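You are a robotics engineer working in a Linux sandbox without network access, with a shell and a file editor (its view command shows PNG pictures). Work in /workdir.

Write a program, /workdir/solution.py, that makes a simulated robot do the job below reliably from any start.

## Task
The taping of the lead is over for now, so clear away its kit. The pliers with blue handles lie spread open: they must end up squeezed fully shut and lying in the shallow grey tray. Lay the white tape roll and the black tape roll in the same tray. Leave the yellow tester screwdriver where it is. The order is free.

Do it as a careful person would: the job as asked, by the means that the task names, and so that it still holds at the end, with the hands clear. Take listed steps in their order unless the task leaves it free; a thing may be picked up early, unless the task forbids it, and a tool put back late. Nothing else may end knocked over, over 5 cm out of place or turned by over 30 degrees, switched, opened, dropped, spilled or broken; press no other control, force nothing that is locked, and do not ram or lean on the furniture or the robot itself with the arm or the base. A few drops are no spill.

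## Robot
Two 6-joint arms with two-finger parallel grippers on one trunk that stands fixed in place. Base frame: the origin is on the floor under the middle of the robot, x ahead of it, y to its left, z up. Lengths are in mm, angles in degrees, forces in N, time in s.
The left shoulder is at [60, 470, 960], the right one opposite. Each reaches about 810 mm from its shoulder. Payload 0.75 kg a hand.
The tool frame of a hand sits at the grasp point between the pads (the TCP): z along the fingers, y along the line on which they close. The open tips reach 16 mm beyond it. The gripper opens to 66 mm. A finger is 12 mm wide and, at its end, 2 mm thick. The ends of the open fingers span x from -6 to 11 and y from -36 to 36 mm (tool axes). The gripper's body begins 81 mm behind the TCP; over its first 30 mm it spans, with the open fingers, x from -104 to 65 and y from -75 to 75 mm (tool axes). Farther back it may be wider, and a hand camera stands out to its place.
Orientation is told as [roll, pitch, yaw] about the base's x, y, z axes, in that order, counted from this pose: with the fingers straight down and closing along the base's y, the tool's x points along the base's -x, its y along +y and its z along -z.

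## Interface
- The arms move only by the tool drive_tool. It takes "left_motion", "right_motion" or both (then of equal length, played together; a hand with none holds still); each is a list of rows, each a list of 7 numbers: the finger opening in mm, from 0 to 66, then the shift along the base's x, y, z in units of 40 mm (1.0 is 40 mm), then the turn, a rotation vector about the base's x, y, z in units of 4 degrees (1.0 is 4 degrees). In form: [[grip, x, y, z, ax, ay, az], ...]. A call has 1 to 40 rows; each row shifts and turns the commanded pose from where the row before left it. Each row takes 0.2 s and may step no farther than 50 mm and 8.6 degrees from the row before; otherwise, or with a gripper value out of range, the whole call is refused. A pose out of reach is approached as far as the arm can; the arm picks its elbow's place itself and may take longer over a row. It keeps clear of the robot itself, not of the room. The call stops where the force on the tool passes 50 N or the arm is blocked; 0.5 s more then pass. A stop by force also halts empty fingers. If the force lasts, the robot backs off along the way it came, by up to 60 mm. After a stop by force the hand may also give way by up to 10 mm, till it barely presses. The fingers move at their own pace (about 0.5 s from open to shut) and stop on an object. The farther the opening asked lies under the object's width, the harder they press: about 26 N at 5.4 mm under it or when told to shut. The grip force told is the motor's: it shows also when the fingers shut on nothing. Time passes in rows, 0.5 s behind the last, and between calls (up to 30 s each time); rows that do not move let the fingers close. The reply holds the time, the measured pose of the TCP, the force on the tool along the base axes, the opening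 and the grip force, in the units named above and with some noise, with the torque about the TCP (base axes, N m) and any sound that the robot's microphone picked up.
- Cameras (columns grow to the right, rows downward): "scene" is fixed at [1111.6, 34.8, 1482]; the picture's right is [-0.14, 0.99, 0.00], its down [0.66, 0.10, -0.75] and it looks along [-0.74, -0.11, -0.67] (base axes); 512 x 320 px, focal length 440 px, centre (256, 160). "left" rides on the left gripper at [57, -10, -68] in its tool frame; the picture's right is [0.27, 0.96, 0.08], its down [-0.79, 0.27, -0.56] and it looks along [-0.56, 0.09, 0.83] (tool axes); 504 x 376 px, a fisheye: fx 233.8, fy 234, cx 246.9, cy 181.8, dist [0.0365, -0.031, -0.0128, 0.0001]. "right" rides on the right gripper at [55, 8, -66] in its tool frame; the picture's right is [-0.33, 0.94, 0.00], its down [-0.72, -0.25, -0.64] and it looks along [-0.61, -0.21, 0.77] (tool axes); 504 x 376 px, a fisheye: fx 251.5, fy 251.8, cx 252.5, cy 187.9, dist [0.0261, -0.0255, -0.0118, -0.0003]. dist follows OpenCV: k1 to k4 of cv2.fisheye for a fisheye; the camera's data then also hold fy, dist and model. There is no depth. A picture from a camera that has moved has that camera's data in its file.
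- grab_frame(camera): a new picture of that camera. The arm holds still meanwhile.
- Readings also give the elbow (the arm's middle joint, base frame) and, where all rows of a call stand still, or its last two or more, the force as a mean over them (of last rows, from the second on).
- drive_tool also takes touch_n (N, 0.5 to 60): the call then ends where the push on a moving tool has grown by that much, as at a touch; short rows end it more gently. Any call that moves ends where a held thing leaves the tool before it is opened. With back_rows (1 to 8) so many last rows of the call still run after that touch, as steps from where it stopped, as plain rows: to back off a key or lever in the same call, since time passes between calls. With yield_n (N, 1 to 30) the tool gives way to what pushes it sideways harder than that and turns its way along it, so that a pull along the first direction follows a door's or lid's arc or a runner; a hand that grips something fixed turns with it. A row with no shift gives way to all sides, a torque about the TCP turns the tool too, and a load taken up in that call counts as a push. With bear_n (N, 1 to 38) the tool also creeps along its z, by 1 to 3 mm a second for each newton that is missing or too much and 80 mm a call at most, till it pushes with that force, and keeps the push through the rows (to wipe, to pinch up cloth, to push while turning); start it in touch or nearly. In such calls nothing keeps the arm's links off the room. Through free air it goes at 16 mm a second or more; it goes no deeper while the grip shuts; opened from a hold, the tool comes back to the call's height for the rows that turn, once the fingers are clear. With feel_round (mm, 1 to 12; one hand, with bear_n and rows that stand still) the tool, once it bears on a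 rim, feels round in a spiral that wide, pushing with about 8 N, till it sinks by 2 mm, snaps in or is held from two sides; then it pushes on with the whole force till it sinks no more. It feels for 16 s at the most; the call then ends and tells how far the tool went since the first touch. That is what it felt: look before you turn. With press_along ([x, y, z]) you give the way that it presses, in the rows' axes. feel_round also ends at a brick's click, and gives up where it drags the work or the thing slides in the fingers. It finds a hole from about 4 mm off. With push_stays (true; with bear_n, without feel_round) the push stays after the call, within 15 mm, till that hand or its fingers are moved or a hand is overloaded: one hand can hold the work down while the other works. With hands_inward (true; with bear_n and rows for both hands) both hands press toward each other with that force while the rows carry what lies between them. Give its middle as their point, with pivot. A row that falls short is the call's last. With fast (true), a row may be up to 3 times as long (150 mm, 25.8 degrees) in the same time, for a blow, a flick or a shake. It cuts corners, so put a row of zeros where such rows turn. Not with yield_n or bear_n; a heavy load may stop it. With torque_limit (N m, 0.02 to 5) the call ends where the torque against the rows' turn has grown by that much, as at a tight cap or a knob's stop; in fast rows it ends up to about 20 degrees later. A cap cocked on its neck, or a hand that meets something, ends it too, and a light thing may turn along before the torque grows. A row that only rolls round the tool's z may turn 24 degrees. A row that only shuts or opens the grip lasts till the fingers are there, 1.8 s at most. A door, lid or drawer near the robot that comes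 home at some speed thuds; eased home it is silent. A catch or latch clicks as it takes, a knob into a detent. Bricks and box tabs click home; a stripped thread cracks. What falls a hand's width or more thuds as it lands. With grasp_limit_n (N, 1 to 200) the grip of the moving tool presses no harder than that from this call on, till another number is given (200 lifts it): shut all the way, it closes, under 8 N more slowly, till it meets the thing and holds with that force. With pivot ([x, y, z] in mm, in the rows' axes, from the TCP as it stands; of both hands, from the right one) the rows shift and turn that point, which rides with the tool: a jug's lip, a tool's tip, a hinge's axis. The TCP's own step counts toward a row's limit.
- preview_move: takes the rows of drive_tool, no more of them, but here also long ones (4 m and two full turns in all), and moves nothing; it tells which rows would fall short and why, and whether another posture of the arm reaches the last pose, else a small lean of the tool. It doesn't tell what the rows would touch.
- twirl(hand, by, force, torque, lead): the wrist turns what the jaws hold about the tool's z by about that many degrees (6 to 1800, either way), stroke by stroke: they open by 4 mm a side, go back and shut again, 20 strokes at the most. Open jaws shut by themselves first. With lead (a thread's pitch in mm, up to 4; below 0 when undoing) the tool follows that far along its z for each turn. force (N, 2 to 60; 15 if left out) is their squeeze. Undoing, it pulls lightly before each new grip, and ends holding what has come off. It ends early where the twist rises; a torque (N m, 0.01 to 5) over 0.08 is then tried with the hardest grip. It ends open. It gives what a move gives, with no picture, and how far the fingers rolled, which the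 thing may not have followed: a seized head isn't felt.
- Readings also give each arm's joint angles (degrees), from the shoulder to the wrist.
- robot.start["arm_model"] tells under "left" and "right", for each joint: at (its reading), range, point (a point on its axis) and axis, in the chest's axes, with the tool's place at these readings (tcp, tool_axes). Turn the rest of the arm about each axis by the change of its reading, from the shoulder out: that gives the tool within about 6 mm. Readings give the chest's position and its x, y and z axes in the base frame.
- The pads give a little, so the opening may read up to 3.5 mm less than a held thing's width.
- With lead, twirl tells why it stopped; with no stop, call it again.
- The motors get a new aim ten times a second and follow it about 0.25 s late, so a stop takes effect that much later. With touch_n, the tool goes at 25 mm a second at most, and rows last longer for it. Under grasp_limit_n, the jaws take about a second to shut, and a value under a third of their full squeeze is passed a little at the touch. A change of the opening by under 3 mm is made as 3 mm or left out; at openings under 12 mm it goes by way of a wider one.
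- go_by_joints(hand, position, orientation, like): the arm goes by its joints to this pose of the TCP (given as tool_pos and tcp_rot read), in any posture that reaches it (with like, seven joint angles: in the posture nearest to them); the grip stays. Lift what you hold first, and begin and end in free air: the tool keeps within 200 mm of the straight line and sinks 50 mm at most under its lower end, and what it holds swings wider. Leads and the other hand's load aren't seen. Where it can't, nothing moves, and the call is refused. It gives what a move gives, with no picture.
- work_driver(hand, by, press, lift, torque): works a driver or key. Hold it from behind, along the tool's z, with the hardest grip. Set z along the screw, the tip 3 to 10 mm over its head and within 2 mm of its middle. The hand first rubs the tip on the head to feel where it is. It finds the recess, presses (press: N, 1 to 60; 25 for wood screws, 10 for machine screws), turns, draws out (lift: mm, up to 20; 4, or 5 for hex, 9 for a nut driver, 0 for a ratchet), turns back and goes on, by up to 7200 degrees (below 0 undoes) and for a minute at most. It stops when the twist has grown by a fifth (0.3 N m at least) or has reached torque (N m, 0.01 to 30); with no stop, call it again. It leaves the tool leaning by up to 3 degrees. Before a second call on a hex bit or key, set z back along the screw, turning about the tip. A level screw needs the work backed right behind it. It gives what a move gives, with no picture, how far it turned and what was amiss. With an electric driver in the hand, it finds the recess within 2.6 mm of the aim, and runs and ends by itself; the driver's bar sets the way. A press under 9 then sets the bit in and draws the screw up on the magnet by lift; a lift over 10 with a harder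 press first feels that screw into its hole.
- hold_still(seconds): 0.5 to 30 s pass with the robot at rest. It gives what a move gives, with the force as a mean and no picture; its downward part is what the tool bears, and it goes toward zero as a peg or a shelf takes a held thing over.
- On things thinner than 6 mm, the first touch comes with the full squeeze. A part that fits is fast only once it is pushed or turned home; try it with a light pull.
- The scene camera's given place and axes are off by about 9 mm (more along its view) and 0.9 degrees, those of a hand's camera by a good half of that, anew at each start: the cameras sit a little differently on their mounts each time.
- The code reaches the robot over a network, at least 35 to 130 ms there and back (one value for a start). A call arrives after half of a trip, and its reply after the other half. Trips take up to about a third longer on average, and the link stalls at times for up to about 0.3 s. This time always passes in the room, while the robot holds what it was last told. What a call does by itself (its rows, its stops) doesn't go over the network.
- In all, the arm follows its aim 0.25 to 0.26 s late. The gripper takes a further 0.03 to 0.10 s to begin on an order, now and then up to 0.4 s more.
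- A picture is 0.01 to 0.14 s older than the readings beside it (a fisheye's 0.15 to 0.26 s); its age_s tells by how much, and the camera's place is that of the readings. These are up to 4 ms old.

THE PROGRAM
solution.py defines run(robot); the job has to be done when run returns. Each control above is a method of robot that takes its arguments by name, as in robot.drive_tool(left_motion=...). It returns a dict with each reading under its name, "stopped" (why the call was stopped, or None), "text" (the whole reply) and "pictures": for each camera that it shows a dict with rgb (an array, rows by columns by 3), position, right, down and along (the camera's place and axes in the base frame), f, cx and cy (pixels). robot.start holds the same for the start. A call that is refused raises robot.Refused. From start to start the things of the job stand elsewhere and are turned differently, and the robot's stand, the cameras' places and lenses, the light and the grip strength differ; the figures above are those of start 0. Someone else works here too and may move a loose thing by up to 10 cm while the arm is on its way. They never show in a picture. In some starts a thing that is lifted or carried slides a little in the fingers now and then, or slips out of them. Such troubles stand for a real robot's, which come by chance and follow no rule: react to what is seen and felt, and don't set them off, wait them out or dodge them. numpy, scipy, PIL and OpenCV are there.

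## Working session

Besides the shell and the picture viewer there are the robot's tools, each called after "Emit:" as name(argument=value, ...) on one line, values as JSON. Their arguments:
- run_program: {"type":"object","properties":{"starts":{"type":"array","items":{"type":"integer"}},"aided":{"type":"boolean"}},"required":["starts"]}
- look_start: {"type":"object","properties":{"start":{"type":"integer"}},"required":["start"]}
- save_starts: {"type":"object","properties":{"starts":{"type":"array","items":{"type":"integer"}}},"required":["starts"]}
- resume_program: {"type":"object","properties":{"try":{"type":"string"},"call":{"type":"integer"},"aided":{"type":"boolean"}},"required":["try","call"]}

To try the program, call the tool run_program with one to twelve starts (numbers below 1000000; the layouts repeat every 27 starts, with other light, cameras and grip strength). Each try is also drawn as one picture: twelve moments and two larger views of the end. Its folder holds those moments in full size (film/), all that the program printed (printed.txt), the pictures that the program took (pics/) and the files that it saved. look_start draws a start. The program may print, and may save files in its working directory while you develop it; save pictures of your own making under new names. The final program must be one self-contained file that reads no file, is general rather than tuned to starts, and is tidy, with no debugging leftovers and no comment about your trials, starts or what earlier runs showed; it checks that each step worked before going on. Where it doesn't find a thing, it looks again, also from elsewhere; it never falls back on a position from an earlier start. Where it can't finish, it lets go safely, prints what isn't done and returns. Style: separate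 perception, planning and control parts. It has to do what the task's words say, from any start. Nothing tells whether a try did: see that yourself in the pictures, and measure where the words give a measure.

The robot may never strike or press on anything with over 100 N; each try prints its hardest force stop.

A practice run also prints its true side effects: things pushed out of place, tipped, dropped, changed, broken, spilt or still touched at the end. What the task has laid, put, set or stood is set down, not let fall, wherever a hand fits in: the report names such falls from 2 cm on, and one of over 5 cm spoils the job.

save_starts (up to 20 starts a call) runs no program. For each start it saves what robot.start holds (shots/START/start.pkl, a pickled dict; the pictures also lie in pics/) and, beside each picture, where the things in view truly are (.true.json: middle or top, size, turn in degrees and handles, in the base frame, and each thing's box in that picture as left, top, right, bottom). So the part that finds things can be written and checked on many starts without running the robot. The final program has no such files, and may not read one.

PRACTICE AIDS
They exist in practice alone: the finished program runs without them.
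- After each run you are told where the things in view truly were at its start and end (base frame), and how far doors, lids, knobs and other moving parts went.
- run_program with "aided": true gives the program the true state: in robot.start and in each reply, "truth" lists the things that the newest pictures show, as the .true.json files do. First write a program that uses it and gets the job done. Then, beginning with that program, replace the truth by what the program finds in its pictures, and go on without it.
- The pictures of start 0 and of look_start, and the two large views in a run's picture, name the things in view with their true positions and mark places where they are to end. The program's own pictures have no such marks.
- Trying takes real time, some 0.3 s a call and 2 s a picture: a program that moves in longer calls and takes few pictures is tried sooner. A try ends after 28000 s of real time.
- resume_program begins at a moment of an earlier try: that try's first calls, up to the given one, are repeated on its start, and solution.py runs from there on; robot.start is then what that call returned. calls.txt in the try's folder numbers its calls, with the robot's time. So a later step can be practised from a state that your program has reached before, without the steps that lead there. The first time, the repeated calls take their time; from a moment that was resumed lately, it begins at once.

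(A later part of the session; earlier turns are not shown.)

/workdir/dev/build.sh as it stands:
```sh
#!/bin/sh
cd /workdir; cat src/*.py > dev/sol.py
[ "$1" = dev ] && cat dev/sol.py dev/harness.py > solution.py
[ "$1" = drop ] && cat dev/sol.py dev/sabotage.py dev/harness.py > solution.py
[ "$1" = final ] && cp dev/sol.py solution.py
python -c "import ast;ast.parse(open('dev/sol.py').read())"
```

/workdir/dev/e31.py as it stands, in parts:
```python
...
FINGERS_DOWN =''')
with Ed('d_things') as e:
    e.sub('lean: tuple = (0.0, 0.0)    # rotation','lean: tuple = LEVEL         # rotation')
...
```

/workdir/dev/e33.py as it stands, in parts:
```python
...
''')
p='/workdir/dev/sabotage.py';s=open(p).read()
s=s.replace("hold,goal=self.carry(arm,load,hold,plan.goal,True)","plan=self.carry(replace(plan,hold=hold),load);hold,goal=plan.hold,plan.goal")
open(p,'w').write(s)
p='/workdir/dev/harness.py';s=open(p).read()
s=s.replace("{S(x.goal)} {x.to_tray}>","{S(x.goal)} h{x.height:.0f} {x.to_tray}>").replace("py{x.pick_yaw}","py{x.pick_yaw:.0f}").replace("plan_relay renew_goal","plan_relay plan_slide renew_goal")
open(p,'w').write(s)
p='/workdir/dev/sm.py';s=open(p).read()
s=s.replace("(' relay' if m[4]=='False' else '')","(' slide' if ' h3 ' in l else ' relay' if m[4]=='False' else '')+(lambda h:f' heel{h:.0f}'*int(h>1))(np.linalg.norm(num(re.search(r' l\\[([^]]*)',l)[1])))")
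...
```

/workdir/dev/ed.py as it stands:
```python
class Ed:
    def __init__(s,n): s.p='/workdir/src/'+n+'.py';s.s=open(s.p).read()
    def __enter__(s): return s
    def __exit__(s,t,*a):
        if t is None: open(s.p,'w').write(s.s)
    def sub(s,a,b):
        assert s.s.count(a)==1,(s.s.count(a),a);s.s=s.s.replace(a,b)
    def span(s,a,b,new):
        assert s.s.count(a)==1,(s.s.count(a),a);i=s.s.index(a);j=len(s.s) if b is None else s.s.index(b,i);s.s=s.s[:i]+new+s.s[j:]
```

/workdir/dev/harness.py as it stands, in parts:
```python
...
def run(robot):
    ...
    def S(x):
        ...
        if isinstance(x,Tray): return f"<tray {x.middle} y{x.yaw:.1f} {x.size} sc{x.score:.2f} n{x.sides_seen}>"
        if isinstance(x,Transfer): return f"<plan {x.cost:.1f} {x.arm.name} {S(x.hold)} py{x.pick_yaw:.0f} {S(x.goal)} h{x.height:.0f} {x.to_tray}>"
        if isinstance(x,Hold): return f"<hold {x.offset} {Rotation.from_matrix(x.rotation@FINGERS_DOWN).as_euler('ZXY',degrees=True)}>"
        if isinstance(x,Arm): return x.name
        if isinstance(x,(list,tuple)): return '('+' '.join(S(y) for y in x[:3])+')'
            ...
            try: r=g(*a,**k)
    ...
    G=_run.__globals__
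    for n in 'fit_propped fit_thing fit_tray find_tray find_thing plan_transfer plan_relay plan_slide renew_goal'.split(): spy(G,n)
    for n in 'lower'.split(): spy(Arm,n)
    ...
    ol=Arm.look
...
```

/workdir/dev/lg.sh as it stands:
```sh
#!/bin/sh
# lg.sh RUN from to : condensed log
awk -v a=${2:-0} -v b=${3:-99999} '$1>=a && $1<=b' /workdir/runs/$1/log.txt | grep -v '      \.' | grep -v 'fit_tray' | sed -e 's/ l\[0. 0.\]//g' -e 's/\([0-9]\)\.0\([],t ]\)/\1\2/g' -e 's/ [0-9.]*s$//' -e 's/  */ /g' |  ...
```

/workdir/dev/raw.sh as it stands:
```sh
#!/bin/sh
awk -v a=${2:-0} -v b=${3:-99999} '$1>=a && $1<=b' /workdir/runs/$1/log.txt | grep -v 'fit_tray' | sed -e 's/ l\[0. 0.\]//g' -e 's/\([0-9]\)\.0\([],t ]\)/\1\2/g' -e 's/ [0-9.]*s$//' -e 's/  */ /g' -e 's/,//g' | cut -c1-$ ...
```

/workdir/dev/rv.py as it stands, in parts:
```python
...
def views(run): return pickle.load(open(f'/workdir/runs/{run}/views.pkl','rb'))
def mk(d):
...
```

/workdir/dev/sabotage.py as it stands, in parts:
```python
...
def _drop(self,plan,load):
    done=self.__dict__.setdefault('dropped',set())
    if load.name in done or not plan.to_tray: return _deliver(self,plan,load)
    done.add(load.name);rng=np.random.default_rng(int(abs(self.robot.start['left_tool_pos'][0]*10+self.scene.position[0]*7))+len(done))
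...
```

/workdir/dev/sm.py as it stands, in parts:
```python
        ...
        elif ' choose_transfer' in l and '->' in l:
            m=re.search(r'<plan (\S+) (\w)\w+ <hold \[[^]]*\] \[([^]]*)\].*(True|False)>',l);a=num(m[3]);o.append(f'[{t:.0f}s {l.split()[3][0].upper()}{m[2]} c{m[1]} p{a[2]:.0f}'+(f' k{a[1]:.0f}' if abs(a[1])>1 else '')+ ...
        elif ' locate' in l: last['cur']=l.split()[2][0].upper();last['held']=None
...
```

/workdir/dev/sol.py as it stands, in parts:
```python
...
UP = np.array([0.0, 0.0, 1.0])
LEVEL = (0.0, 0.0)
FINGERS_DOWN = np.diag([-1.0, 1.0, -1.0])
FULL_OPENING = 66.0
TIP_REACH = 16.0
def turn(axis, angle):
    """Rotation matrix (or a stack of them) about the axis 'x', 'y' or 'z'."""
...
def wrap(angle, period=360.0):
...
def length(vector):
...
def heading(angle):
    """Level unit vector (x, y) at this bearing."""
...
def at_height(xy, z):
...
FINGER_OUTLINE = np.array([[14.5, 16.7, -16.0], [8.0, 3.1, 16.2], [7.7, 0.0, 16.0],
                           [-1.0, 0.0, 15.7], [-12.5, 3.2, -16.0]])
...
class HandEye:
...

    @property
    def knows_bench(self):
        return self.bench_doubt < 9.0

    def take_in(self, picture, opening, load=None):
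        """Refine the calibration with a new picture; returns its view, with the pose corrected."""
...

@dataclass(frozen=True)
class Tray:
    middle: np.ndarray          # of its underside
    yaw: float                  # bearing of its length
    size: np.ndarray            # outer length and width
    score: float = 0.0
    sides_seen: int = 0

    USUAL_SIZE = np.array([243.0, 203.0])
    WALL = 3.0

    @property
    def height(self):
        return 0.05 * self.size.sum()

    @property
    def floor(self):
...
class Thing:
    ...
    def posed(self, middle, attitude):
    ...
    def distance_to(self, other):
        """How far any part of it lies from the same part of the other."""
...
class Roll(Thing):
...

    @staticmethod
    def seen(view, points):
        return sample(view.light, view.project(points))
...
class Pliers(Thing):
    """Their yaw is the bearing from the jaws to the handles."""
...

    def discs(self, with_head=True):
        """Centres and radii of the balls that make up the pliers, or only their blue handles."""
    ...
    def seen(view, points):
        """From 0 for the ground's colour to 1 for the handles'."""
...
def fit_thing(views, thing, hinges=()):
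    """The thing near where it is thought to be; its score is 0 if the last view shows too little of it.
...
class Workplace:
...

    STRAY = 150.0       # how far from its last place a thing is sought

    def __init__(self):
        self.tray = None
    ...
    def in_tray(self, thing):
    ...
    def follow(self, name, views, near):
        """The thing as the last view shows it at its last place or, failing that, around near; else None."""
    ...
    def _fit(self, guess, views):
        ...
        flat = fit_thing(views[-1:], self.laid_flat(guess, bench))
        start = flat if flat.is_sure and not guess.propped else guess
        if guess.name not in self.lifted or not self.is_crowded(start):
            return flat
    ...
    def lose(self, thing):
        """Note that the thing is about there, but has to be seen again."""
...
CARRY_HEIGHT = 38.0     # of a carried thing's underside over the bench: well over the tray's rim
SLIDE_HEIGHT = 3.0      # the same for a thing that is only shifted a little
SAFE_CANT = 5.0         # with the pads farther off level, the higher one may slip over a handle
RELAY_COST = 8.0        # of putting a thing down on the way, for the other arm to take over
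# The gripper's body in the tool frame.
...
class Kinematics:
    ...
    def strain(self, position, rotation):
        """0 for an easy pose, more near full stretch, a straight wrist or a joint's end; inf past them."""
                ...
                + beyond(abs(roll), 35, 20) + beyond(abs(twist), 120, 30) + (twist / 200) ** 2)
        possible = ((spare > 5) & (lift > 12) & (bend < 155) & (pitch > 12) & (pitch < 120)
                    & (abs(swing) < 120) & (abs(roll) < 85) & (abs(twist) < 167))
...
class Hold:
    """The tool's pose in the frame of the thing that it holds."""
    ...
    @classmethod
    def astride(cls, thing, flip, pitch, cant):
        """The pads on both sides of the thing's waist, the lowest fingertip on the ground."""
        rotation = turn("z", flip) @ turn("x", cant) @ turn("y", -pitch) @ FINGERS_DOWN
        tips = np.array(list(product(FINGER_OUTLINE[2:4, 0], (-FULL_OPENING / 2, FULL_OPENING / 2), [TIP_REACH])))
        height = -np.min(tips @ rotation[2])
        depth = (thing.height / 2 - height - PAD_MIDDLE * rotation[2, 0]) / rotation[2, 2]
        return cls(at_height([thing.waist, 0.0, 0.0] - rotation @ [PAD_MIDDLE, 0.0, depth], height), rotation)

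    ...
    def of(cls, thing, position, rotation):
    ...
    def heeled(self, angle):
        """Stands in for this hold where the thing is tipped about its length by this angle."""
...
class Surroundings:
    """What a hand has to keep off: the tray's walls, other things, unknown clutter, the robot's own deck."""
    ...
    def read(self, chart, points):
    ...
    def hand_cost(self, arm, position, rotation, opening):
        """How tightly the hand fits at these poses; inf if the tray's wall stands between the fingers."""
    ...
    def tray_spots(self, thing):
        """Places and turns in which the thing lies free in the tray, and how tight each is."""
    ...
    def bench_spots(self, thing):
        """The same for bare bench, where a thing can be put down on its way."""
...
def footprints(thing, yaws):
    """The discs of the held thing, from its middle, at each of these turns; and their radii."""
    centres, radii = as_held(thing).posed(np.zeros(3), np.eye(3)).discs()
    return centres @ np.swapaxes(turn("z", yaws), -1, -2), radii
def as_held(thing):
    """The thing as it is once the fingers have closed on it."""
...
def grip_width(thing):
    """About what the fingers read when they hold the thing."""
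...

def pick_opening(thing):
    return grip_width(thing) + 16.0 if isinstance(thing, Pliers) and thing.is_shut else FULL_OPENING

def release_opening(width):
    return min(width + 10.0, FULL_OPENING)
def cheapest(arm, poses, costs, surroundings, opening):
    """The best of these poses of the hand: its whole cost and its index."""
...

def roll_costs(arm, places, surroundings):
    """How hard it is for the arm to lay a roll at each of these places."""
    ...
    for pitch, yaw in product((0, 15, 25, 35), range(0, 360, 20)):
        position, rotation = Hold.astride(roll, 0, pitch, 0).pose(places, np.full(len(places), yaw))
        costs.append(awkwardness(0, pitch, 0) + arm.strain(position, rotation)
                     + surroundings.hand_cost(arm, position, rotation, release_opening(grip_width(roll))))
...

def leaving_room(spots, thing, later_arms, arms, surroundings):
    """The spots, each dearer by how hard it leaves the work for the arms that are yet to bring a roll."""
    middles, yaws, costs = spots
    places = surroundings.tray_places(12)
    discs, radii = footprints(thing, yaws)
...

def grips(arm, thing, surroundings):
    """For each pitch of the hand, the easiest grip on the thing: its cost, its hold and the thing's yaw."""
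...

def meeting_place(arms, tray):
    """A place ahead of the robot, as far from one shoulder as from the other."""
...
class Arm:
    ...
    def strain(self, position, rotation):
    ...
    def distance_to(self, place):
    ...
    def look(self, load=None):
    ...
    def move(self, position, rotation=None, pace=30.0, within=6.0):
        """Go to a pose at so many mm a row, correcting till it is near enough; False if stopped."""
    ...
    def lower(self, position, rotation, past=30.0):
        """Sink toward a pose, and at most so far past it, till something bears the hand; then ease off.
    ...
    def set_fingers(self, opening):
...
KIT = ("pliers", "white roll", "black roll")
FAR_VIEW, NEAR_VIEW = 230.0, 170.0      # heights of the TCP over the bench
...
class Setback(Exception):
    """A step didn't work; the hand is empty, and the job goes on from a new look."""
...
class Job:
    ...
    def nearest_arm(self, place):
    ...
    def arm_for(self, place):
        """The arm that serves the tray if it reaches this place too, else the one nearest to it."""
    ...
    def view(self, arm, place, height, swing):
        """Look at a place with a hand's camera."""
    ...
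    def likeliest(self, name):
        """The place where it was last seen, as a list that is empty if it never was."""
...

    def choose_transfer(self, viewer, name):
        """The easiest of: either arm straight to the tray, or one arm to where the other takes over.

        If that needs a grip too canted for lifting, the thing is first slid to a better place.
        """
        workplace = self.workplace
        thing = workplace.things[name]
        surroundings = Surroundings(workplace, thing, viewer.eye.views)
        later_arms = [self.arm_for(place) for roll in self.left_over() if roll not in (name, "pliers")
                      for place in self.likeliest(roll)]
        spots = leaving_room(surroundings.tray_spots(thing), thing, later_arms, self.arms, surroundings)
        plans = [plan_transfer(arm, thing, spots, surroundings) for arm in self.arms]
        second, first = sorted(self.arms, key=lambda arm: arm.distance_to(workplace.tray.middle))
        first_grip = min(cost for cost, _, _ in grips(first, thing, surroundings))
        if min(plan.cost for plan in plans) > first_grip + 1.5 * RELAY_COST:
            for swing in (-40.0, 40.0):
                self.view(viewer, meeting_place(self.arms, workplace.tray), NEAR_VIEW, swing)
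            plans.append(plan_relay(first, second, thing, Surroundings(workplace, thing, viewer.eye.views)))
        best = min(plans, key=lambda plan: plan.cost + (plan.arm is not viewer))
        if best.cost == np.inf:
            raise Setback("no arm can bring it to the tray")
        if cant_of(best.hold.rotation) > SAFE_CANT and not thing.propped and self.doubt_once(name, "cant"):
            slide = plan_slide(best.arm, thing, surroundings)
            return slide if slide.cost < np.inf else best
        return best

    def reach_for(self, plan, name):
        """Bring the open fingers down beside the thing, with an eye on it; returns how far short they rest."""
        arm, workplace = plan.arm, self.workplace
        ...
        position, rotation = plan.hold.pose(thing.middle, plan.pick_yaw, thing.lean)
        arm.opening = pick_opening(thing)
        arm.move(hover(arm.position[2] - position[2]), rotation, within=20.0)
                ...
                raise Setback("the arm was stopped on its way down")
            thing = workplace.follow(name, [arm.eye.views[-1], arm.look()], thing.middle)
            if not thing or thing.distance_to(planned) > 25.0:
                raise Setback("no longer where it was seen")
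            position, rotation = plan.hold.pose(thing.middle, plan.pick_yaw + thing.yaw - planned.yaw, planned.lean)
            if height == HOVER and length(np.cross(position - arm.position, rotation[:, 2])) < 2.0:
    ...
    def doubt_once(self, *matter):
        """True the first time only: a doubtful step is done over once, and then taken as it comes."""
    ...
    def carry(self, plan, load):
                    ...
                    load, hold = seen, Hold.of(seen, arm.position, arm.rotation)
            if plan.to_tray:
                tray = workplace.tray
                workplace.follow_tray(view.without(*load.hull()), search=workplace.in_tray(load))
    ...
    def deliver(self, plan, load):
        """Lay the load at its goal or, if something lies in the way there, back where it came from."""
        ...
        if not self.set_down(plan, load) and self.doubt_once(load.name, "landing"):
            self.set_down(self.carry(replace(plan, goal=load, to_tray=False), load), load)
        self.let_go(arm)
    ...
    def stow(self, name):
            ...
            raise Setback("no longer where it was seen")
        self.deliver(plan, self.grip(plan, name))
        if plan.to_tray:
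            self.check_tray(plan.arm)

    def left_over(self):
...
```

```bash
cd /workdir/dev && W=150 ./raw.sh 016_start69 20 125 | grep -B4 -A3 ' lower' | sed 's/W\[399.*//'; grep 'choose_transfer left pliers ->' ../runs/016_start69/log.txt | cut -c1-200
```

```text
 52.6 . l 1 [671.6 352.9 783.6] [-9.4 -14.8 73.7] [-15.5 2.8 4.9] 66 
 53.4 . l 1 [672.5 352.7 783.6] [-9.6 -14.8 73.7] [-5.6 0.6 6.6] 66 
 54.1 . l 1 [673.2 352.9 783.5] [-9.8 -14.8 73.7] [-3.3 -2 10.9] 66 
 54.9 . l 1 [673.3 352.9 783.5] [-9.8 -14.8 73.6] [11.8 -4.8 4.8] 66 
 54.9 lower left [671. 355.1 783.5] -> 0
 57.1 . l 3 [676 354.1 791.8] [-10.8 -14.8 74.1] [14.9 -4.1 6.4] 0 
 58.4 . l 3 [675 354.5 791.3] [-10.5 -14.8 74.1] [-19 5.3 4] 10.1 
 60.4 . l 7 [672.9 354.1 814.6] [-9.7 -14.5 74.2] [-1.1 0.8 -7.2] 10.1 
--
 93.6 . l 1 [689.3 350.9 784.1] [-11.9 -15 66.2] [-29.9 7.5 4.4] 55.9 
 94.4 . l 1 [691.4 350.5 784] [-12.3 -15 66.2] [-30.6 5.4 7.1] 56.2 
 95.2 . l 1 [692.4 350.6 784.2] [-12.5 -15 66.2] [-15 2.4 9.2] 56.4 
 95.9 . l 1 [692.9 350.4 784.2] [-12.6 -15.1 66.1] [-7 2.5 4] 56.2 
 95.9 lower left [689.7 349.6 785.5] -> -1.3
 97.5 . l 3 [695.7 350.9 791.6] [-13.7 -15.4 66.7] [16 -3.5 7.4] 0 
 98.8 . l 3 [695.2 351.1 791] [-13.5 -15.4 66.6] [8.7 -1.4 6.2] 10.1 
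 100.8 . l 7 [692.9 351 812.2] [-12.7 -14.9 66.5] [-2.6 0.4 -8.6] 10.1 
```

```bash
cd /workdir/dev && export OMP_NUM_THREADS=1 OPENBLAS_NUM_THREADS=1; W=210 ./lg.sh 016_start50 320 365 | sed 's/now0 pliers[^W]*//'; python t18.py 016_start50:44 016_start50:45 016_start50:46
```

```text
 326.3 LOOK#43 right [326.9 -57.7 984.2] bench 768.5~4.9 [ 0.9 -1.5 0.3] 0.4s W[482, 18, 778]y61t0 B[336, 15, 775]y-114t0 tray[537, -34, 778]y82t0
 326.3 fit_thing -> <black roll [336.5 8.8 768.5] y0 s1.039 0 sc0.75>
 326.3 follow black roll [334.3 12.1 770.9] -> <black roll [336.5 8.8 768.5] y0 s1.039 0 sc0.75>
 328.7 LOOK#44 right [298.2 3.6 934.7] bench 768.4~4.1 [ 0.9 -1.5 0.1] 0.4s W[482, 18, 778]y61t0 B[336, 15, 775]y-114t0 tray[537, -34, 778]y82t0
 328.7 fit_thing -> <black roll [337.2 8.6 768.4] y0 s1.041 0 sc0.81>
 328.7 follow black roll [336.5 8.8 768.5] -> <black roll [337.2 8.6 768.4] y0 s1.041 0 sc0.81>
 328.7 locate black roll -> right
 328.7 plan_transfer left -> <plan 45.5 left <hold [-2.9 0. 17.5] [ -0. 0. -35.]> py200 <black roll [554.1 24.2 771.4] y-83.5 s1.041 0 sc0.81> h38 True>
 328.7 plan_transfer right -> <plan 3.7 right <hold [-1.3 0. 17.8] [ -0. 0. -25.]> py150 <black roll [571.9 -99.8 771.4] y66.5 s1.041 0 sc0.81> h38 True>
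 328.7 choose_transfer right black roll -> <plan 3.7 right <hold [-1.3 0. 17.8] [ -0. 0. -25.]> py150 <black roll [571.9 -99.8 771.4] y66.5 s1.041 0 sc0.81> h38 True>
 336.8 LOOK#45 right [347.6 -3.1 860.8] bench 768.6~2.3 [ 0.6 -1.2 -0.4] 0.4s W[482, 18, 778]y61t0 B[336, 15, 775]y-114t0 tray[537, -34, 778]y82t0
 336.8 fit_thing -> <black roll [339.5 9.2 768.6] y0 s1.077 0 sc0.57>
 336.8 follow black roll [337.2 8.6 768.4] -> <black roll [339.5 9.2 768.6] y0 s1.077 0 sc0.57>
 340.1 LOOK#46 right [353.2 0.9 816.3] bench 768.9~1.5 [ 0.7 -1.3 -0.5] 0.3s W[482, 18, 778]y61t0 B[336, 15, 775]y-114t0 tray[537, -34, 778]y82t0
 340.1 fit_thing -> <black roll [339.8 8.9 768.9] y0 s1.074 0 sc0.55>
 340.1 find_thing black roll [339.5 9.2 768.9] 150 -> (<black roll [342.2 7.4 768.9] y0 s1.001 0 sc0.48> <black roll [452.3 77.6 768.9] y0 s0.880 0 sc0.00>)
 340.1 fit_thing -> <black roll [342.2 7.5 768.9] y0 s1.001 0 sc0.48>
 340.1 fit_thing -> <black roll [452.3 77.6 768.9] y0 s0.880 0 sc0.00>
 340.1 fit_propped -8.5 -> <black roll [452.8 52.4 785.2] y0 l[ -3.3 -28.3] s1.054 0 sc0.15 PROP>
 340.1 follow black roll [339.5 9.2 768.6] -> None
 340.1 grip SETBACK no longer where it was seen
 340.1 stow SETBACK no longer where it was seen
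 349 LOOK#47 right [ 332.8 -63.7 1000.1] bench 767.7~5.2 [ 1.1 -1.2 -0.5] 0.4s W[482, 18, 778]y61t0 B[336, 15, 775]y-114t0 tray[537, -34, 778]y82t0
 349 fit_thing -> <black roll [336.1 10. 767.7] y0 s1.040 0 sc0.72>
 349 follow black roll [339.5 9.2 768.6] -> <black roll [336.1 10. 767.7] y0 s1.040 0 sc0.72>
 351.5 LOOK#48 right [295.8 4.4 935. ] bench 767.5~4.1 [ 1.3 -1.1 -0.5] 0.4s W[482, 18, 778]y61t0 B[336, 15, 775]y-114t0 tray[537, -34, 778]y82t0
 351.5 fit_thing -> <black roll [335.7 8.9 767.5] y0 s1.040 0 sc0.82>
 351.5 follow black roll [336.1 10. 767.7] -> <black roll [335.7 8.9 767.5] y0 s1.040 0 sc0.82>
 351.5 locate black roll -> right
 351.5 plan_transfer left -> <plan 36.7 left <hold [-2.9 0. 17.5] [ -0. 0. -35.]> py210 <black roll [548.2 22.8 770.5] y-84.2 s1.040 0 sc0.82> h38 True>
 351.5 plan_transfer right -> <plan 3.5 right <hold [-1.3 0. 17.8] [ -0. 0. -25.]> py150 <black roll [ 570.5 -102.3 770.5] y65.8 s1.040 0 sc0.82> h38 True>
 351.5 choose_transfer right black roll -> <plan 3.5 right <hold [-1.3 0. 17.8] [ -0. 0. -25.]> py150 <black roll [ 570.5 -102.3 770.5] y65.8 s1.040 0 sc0.82> h38 True>
 359.5 LOOK#49 right [346.5 -5. 862.4] bench 768.7~2.3 [ 0.7 -1.2 -0.8] 0.4s W[482, 18, 778]y61t0 B[336, 15, 775]y-114t0 tray[537, -34, 778]y82t0
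 359.5 fit_thing -> <black roll [339.3 9.2 768.7] y0 s1.074 0 sc0.58>
 359.5 follow black roll [335.7 8.9 767.5] -> <black roll [339.3 9.2 768.7] y0 s1.074 0 sc0.58>
 363.8 LOOK#50 right [352.9 1.8 815.6] bench 768.6~1.5 [ 0.7 -1.2 -0.8] 0.4s W[482, 18, 778]y61t0 B[336, 15, 775]y-114t0 tray[537, -34, 778]y82t0
 363.8 fit_thing -> <black roll [339.9 9. 768.6] y0 s1.076 0 sc0.54>
 363.8 find_thing black roll [339.3 9.2 768.6] 150 -> (<black roll [342.2 7.6 768.6] y0 s1.003 0 sc0.48>)
 363.8 fit_thing -> <black roll [342.2 7.6 768.6] y0 s1.003 0 sc0.48>
 363.8 follow black roll [339.3 9.2 768.7] -> None
 363.8 grip SETBACK no longer where it was seen
 363.8 stow SETBACK no longer where it was seen
```

View /workdir/out/vw.png

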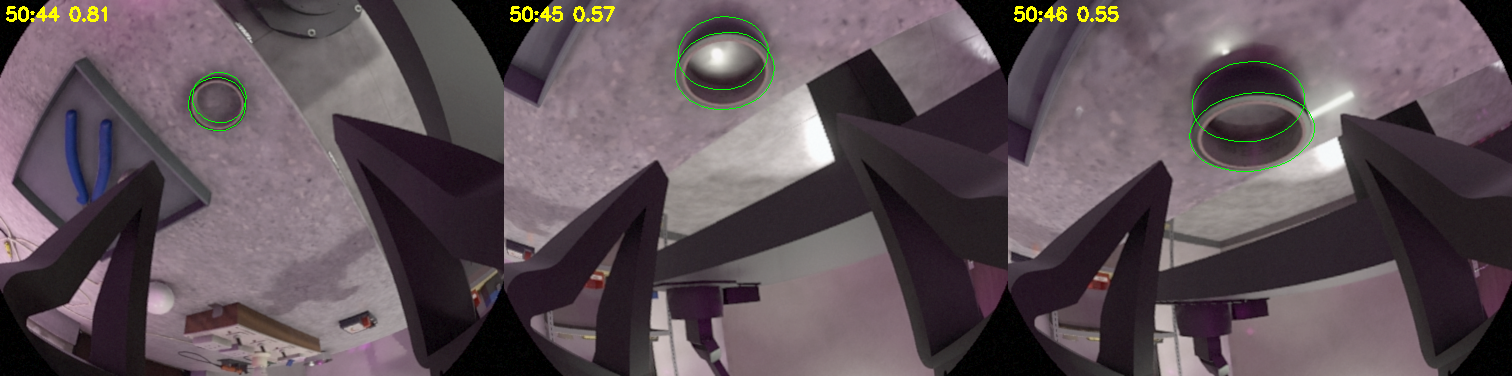

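```bash
cd /workdir/dev && export OMP_NUM_THREADS=1 OPENBLAS_NUM_THREADS=1; cat > t24.py <<'EOF'
# scores of follow-up fits (true) against fits started on empty places
from rv import *
import sys,re,glob
from multiprocessing import Pool
def one(run):
    V=views(run);out=[];rng=np.random.default_rng(1);txt=open(f'/workdir/runs/{run}/log.txt').read()
    for k,d in enumerate(V):
        if d['load'] or d['width']<50: continue
        L=txt.split(f'LOOK#{k} ')[1].split('LOOK#')[0];seen=set();v=None
        for m in re.finditer(r'fit_thing +-> <([a-z ]*) \[([^]]*)\] y(\S+) l\[([^]]*)\] s(\S+) (\S+) sc([-\d.]+)',L):
            n=m[1];mid=np.array(m[2].split(),float)
            if n in seen: continue
            T=[np.array(t['centre']) for t in d['truth'] if 'centre' in t and ('tape roll' in t['name'] if 'roll' in n else t['name']=='combination pliers')]
            if not T or min(length((c-mid)[:2]) for c in T)>(12 if 'roll' in n else 30) or float(m[7])<0.3: continue
            seen.add(n);v=v or mk(d);h=d['tcp'][2]-d['bench']
            kw=dict(name=n,middle=mid+at_height(heading(rng.uniform(0,360))*rng.uniform(15,70),0),yaw=float(m[3]),scale=float(m[5]))
            g=Pliers(spread=float(m[6]),**kw) if n=='pliers' else Roll(**kw);f=fit_thing([v],g)
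            out.append((n,h,float(m[7]),f.score if f.distance_to(g)<8 else 0,f.score if length(f.middle-mid)>6 else 0,f'{run}:{k}'))
    return out
if __name__=='__main__':
    runs=[p.split('/')[-1] for pat in ('011','012','015','016') for p in glob.glob(f'/workdir/runs/{pat}_*')]
    R=sum(Pool(2).map(one,runs),[])
    for n in KIT:
        for lo,hi in((0,75),(75,130),(130,400)):
            S=[r for r in R if r[0]==n and lo<r[1]<hi];a=np.array([r[2:5] for r in S])
            print(n,lo,len(S),'true',np.percentile(a[:,0],[0,2,10,50]).round(2),'empty-stay',np.sort(a[:,1])[-3:].round(2),'empty-any',np.sort(a[:,2])[-3:].round(2),[r[5] for r in sorted(S,key=lambda r:r[2])[:2]])
EOF
time python t24.py
```

```text
pliers 0 65 true [0.89 0.89 0.91 0.96] empty-stay [0. 0. 0.] empty-any [0.67 0.7  0.71] ['016_start69:14', '016_start69:15']
pliers 75 54 true [0.93 0.94 0.96 0.98] empty-stay [0. 0. 0.] empty-any [0.63 0.79 0.84] ['012_start25:4', '011_start9:4']
pliers 130 246 true [0.74 0.95 0.96 0.98] empty-stay [0.04 0.04 0.07] empty-any [0.76 0.77 0.78] ['015_start42:26', '015_start42:27']
white roll 0 45 true [0.73 0.77 0.84 0.9 ] empty-stay [0.3  0.31 0.38] empty-any [0.31 0.38 0.43] ['012_start24:14', '012_start37:17']
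white roll 75 41 true [0.88 0.89 0.9  0.92] empty-stay [0.28 0.31 0.35] empty-any [0.28 0.31 0.35] ['012_start21:14', '012_start30:14']
white roll 130 167 true [0.9  0.91 0.93 0.95] empty-stay [0.28 0.3  0.34] empty-any [0.28 0.3  0.34] ['011_start18:16', '011_start18:17']
black roll 0 52 true [0.53 0.54 0.55 0.74] empty-stay [0.21 0.27 0.28] empty-any [0.22 0.27 0.28] ['016_start50:58', '016_start50:50']
black roll 75 49 true [0.57 0.58 0.6  0.77] empty-stay [0.22 0.22 0.23] empty-any [0.22 0.22 0.23] ['016_start50:45', '016_start50:49']
black roll 130 138 true [0.31 0.69 0.72 0.78] empty-stay [0.28 0.3  0.31] empty-any [0.28 0.3  0.31] ['011_start15:41', '016_start42:42']
real	1m23.005s
user	2m21.600s
sys	0m2.865s
```

```bash
cd /workdir/dev && cat > e34.py <<'EOF'
from ed import Ed
with Ed('d_things') as e:
    e.sub('''    STRAY = 150.0       # how far from its last place a thing is sought
''','''    STRAY = 150.0       # how far from its last place a thing is sought
    TRUST = 0.12        # added to the score of a thing that is still where it was seen
''')
    e.sub('''        start = flat if flat.is_sure and not guess.propped else guess
''','''        if guess is self.things.get(guess.name) and guess.is_sure and flat.distance_to(guess) < 12.0:
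            flat = replace(flat, score=flat.score + self.TRUST)
        start = flat if flat.is_sure and not guess.propped else guess
''')
    e.sub('''    def discs(self, with_head=True):''','''    @property
    def head(self):
        return -(self.GRIP + 8.0) * self.scale

    def discs(self, with_head=True):''')
with Ed('e_plan') as e:
    e.sub('''SAFE_CANT = 5.0         # with the pads farther off level, the higher one may slip over a handle
''','')
    e.sub('possible = ((spare > 5)','possible = ((spare > 9)')
    e.span('''    def astride(cls''','''        tips = np.array(list''','''    def astride(cls, thing, place, twist, pitch):
        """The pads on both sides of a place along the thing, with the fingertips on the ground."""
        rotation = turn("z", twist) @ turn("y", -pitch) @ FINGERS_DOWN
''')
    e.sub('''        tips = np.array(list(product(FINGER_OUTLINE[2:4, 0], (-FULL_OPENING / 2, FULL_OPENING / 2), [TIP_REACH])))
        height = -np.min(tips @ rotation[2])
''','''        height = -np.min(FINGER_OUTLINE[2:4] @ rotation[2])
''')
    e.sub('[thing.waist, 0.0, 0.0]','[place, 0.0, 0.0]')
    e.span('def pick_opening','def release_opening','')
    e.span('''@dataclass(frozen=True)
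class Transfer''','def roll_costs','''@dataclass(frozen=True)
class Transfer:
    cost: float
    arm: "Arm"
    hold: Hold = None
    pick_yaw: float = 0.0
    opening: float = FULL_OPENING
    goal: Thing = None
    kind: str = "to tray"       # or "relay" or "slide"


def awkwardness(pitch):
    return (pitch / 15) ** 2


''')
    e.sub('''SLIDE_HEIGHT = 3.0      # the same for a thing that is only shifted a little
''','')
    e.sub('Hold.astride(roll, 0, pitch, 0)','Hold.astride(roll, 0.0, 0, pitch)')
    e.sub('awkwardness(0, pitch, 0)','awkwardness(pitch)')
    e.span('def grips(','def meeting_place','''def grips_at(arm, thing, place, twists, opening, surroundings):
    """The ways to take the thing at a place along it, as transfers without a goal; the easiest first."""
    yaws = np.arange(0.0, 360.0, 10.0) if isinstance(thing, Roll) else np.array([thing.yaw])
    found = []
    for twist, pitch in product(twists, range(-25, 45, 5)):
        hold = Hold.astride(thing, place, twist, pitch)
        positions, rotations = hold.pose(thing.middle, yaws, thing.lean)
        cant = np.degrees(np.arcsin(rotations[:, 2, 1]))
        costs = awkwardness(pitch) + abs(wrap(twist)) / 90 + (wrap(twist, 180) / 25) ** 2 + (cant / 3) ** 2
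        cost, best = cheapest(arm, (positions, rotations), costs, surroundings, opening)
        if cost < np.inf:
            found.append(Transfer(cost, arm, hold, yaws[best], opening))
    return sorted(found, key=lambda grip: grip.cost)


def lifting_grips(arm, thing, surroundings):
    if isinstance(thing, Roll):
        return grips_at(arm, thing, 0.0, [0], FULL_OPENING, surroundings)
    opening = grip_width(thing) + 16.0 if thing.is_shut else FULL_OPENING
    return grips_at(arm, thing, thing.waist, [0, 180], opening, surroundings)


def grip_cost(arm, thing, surroundings):
    return min((grip.cost for grip in lifting_grips(arm, thing, surroundings)), default=np.inf)


def plan_transfer(arm, thing, spots, surroundings):
    """The easiest way for this arm to bring the thing to one of the spots; its cost is inf if there is none.

    Pliers may be laid heeled over a little, which lengthens the reach.
    """
    middles, yaws, costs = spots
    heels = [0] if isinstance(thing, Roll) else [0, 5, -5, 10, -10]
    best = Transfer(np.inf, arm)
    for heel, grip in product(heels, lifting_grips(arm, thing, surroundings)):
        cost, hold = grip.cost + (heel / 4) ** 2, grip.hold
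        if cost >= best.cost:
            continue
        cost, spot = cheapest(arm, hold.heeled(heel).pose(middles, yaws), cost + costs,
                              surroundings, release_opening(grip_width(thing)))
        if cost >= best.cost:
            continue
        goal = as_held(thing).posed(middles[spot], turn("z", yaws[spot]) @ turn("x", heel))
        height = surroundings.bench + CARRY_HEIGHT
        way = arm.kinematics.way(hold.pose(at_height(thing.middle, height), grip.pick_yaw),
                                 hold.pose(at_height(goal.middle, height), goal.yaw, goal.lean),
                                 np.linspace(0.1, 0.9, 9), loaded=True)
        cost += np.mean(arm.strain(*way) + surroundings.hand_cost(arm, *way, grip_width(thing)))
        if cost < best.cost:
            best = replace(grip, cost=cost, goal=goal)
    return best


def handy_for(arm, thing, spots):
    """The spots, each dearer by how hard it is for this arm to reach the thing there."""
    middles, yaws, costs = spots
    twists = (0, 90, 180, 270) if isinstance(thing, Roll) else (0, 180)
    strains = [arm.strain(*Hold.astride(thing, thing.waist, twist, pitch).pose(middles, yaws)) + awkwardness(pitch)
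               for twist, pitch in product(twists, (0, 15, -15))]
    return middles, yaws, costs + np.min(strains, axis=0)


def plan_relay(first, second, thing, surroundings):
    """The first arm's part in bringing the thing to the tray by way of a spot that both arms reach."""
    spots = handy_for(second, thing, surroundings.bench_spots(as_held(thing)))
    plan = plan_transfer(first, thing, spots, surroundings)
    if plan.cost == np.inf:
        return plan
    rest = plan_transfer(second, replace(plan.goal, lean=LEVEL), surroundings.tray_spots(plan.goal), surroundings)
    return replace(plan, cost=plan.cost + rest.cost + RELAY_COST, kind="relay")


def plan_slide(arm, pliers, surroundings):
    """Take the pliers by their head, and draw them a short way to where their handles are easy to grip."""
    middles, yaws, costs = handy_for(arm, pliers, surroundings.bench_spots(pliers))
    change = length((middles - pliers.middle)[:, :2]) + np.abs(wrap(yaws - pliers.yaw))
    near = (change > 25.0) & (change < 110.0)
    middles, yaws, costs = middles[near], yaws[near], (costs + change / 30.0)[near]
    twists = [flip + slant for flip in (0, 180) for slant in range(-40, 50, 10)]
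    best = Transfer(np.inf, arm)
    for grip in grips_at(arm, pliers, pliers.head, twists, 56.0, surroundings)[:30]:
        cost, spot = cheapest(arm, grip.hold.pose(middles, yaws), grip.cost + costs, surroundings, 44.0)
        if cost < best.cost:
            best = replace(grip, cost=cost, goal=replace(pliers, middle=middles[spot], yaw=yaws[spot]), kind="slide")
    return best


''')
    e.sub('''    """The discs of the held thing, from its middle, at each of these turns; and their radii."""
    centres, radii = as_held(thing).posed(''','''    """The thing's discs, from its middle, at each of these turns; and their radii."""
    centres, radii = thing.posed(''')
with Ed('g_job') as e:
    e.span('''    def choose_transfer''','''    def reach_for''','''    def choose_transfer(self, viewer, name):
        """The easiest of: either arm straight to the tray, or one arm to where the other takes over.

        Pliers whose handles are hard to get at are first slid to a better place.
        """
        workplace = self.workplace
        thing = workplace.things[name]
        surroundings = Surroundings(workplace, thing, viewer.eye.views)
        grip_costs = {arm: grip_cost(arm, thing, surroundings) for arm in self.arms}
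        if name == "pliers" and not thing.propped and not workplace.in_tray(thing):
            slide = plan_slide(self.nearest_arm(thing.middle), thing, surroundings)
            if slide.cost + RELAY_COST < min(grip_costs.values()):
                return slide
        later_arms = [self.arm_for(place) for roll in self.left_over() if roll not in (name, "pliers")
                      for place in self.likeliest(roll)]
        spots = leaving_room(as_held(thing), later_arms, self.arms, surroundings)
        plans = [plan_transfer(arm, thing, spots, surroundings) for arm in self.arms]
        second, first = sorted(self.arms, key=lambda arm: arm.distance_to(workplace.tray.middle))
        if min(plan.cost for plan in plans) > grip_costs[first] + 2 * RELAY_COST:
            for swing in (-40.0, 40.0):
                self.view(viewer, meeting_place(self.arms, workplace.tray), NEAR_VIEW, swing)
            plans.append(plan_relay(first, second, thing, Surroundings(workplace, thing, viewer.eye.views)))
        best = min(plans, key=lambda plan: plan.cost + (plan.arm is not viewer))
        if best.cost == np.inf:
            raise Setback("no arm can bring it to the tray")
        return best

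''')
    e.sub('arm.opening = pick_opening(thing)','arm.opening = plan.opening')
    e.sub('''            thing = workplace.follow(name, [arm.eye.views[-1], arm.look()], thing.middle)
            if not thing or thing.distance_to(planned) > 25.0:
                raise Setback("no longer where it was seen")
''','''            seen = workplace.follow(name, [arm.eye.views[-1], arm.look()], thing.middle)
            thing = seen or thing
            if thing.distance_to(planned) > 25.0 or not seen and self.doubt_once(name, "close look"):
                raise Setback("no longer where it was seen")
''')
    e.sub('''            if plan.to_tray:
                tray''','''            if plan.kind == "to tray":
                tray''')
    e.sub('goal=load, to_tray=False)','goal=load, kind="relay")')
    e.sub('''    @staticmethod
    def let_go''','''    def slide(self, plan, name):
        arm, goal = plan.arm, plan.goal
        self.reach_for(plan, name)
        arm.set_fingers(0.0)
        hold = Hold.of(self.workplace.things[name], arm.position, arm.rotation)
        pose = hold.pose(at_height(goal.middle, arm.eye.bench + 2.0), goal.yaw)
        arm.move(*pose, pace=10.0, within=10.0)
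        arm.lower(pose[0] - 10.0 * UP, pose[1])
        self.workplace.lose(goal)
        self.let_go(arm)

    @staticmethod
    def let_go''')
    e.sub('''        self.deliver(plan, self.grip(plan, name))
        if plan.to_tray:
''','''        if plan.kind == "slide":
            self.slide(plan, name)
        else:
            self.deliver(plan, self.grip(plan, name))
        if plan.kind == "to tray":
''')
with Ed('e_plan') as e:
    e.sub('''def leaving_room(spots, thing, later_arms, arms, surroundings):
    """The spots, each dearer by how hard it leaves the work for the arms that are yet to bring a roll."""
    middles, yaws, costs = spots
''','''def leaving_room(thing, later_arms, arms, surroundings):
    """The spots in the tray, each dearer by how hard it leaves it for the arms that are yet to bring a roll."""
    middles, yaws, costs = surroundings.tray_spots(thing)
''')
p='/workdir/dev/sabotage.py';s=open(p).read()
s=s.replace("not plan.to_tray","plan.kind!='to tray'")
open(p,'w').write(s)
p='/workdir/dev/harness.py';s=open(p).read()
s=s.replace("h{x.height:.0f} {x.to_tray}>","{x.kind}>").replace("plan_slide renew_goal","plan_slide grip_cost renew_goal")
open(p,'w').write(s)
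p='/workdir/dev/sm.py';s=open(p).read()
s=s.replace("(True|False)>","(True|False|to tray|relay|slide)>").replace("(' slide' if ' h3 ' in l else ' relay' if m[4]=='False' else '')","(f' slide t{a[0]:.0f}' if m[4]=='slide' else ' relay' if m[4] in('False','relay') else '')")
open(p,'w').write(s)
EOF
python e34.py && ./build.sh dev && wc -l sol.py; grep -n 'to_tray\|pick_opening\|cant' sol.py
```

```text
1851 sol.py
1204:        cant = np.degrees(np.arcsin(rotations[:, 2, 1]))
1205:        costs = awkwardness(pitch) + abs(wrap(twist)) / 90 + (wrap(twist, 180) / 25) ** 2 + (cant / 3) ** 2
```

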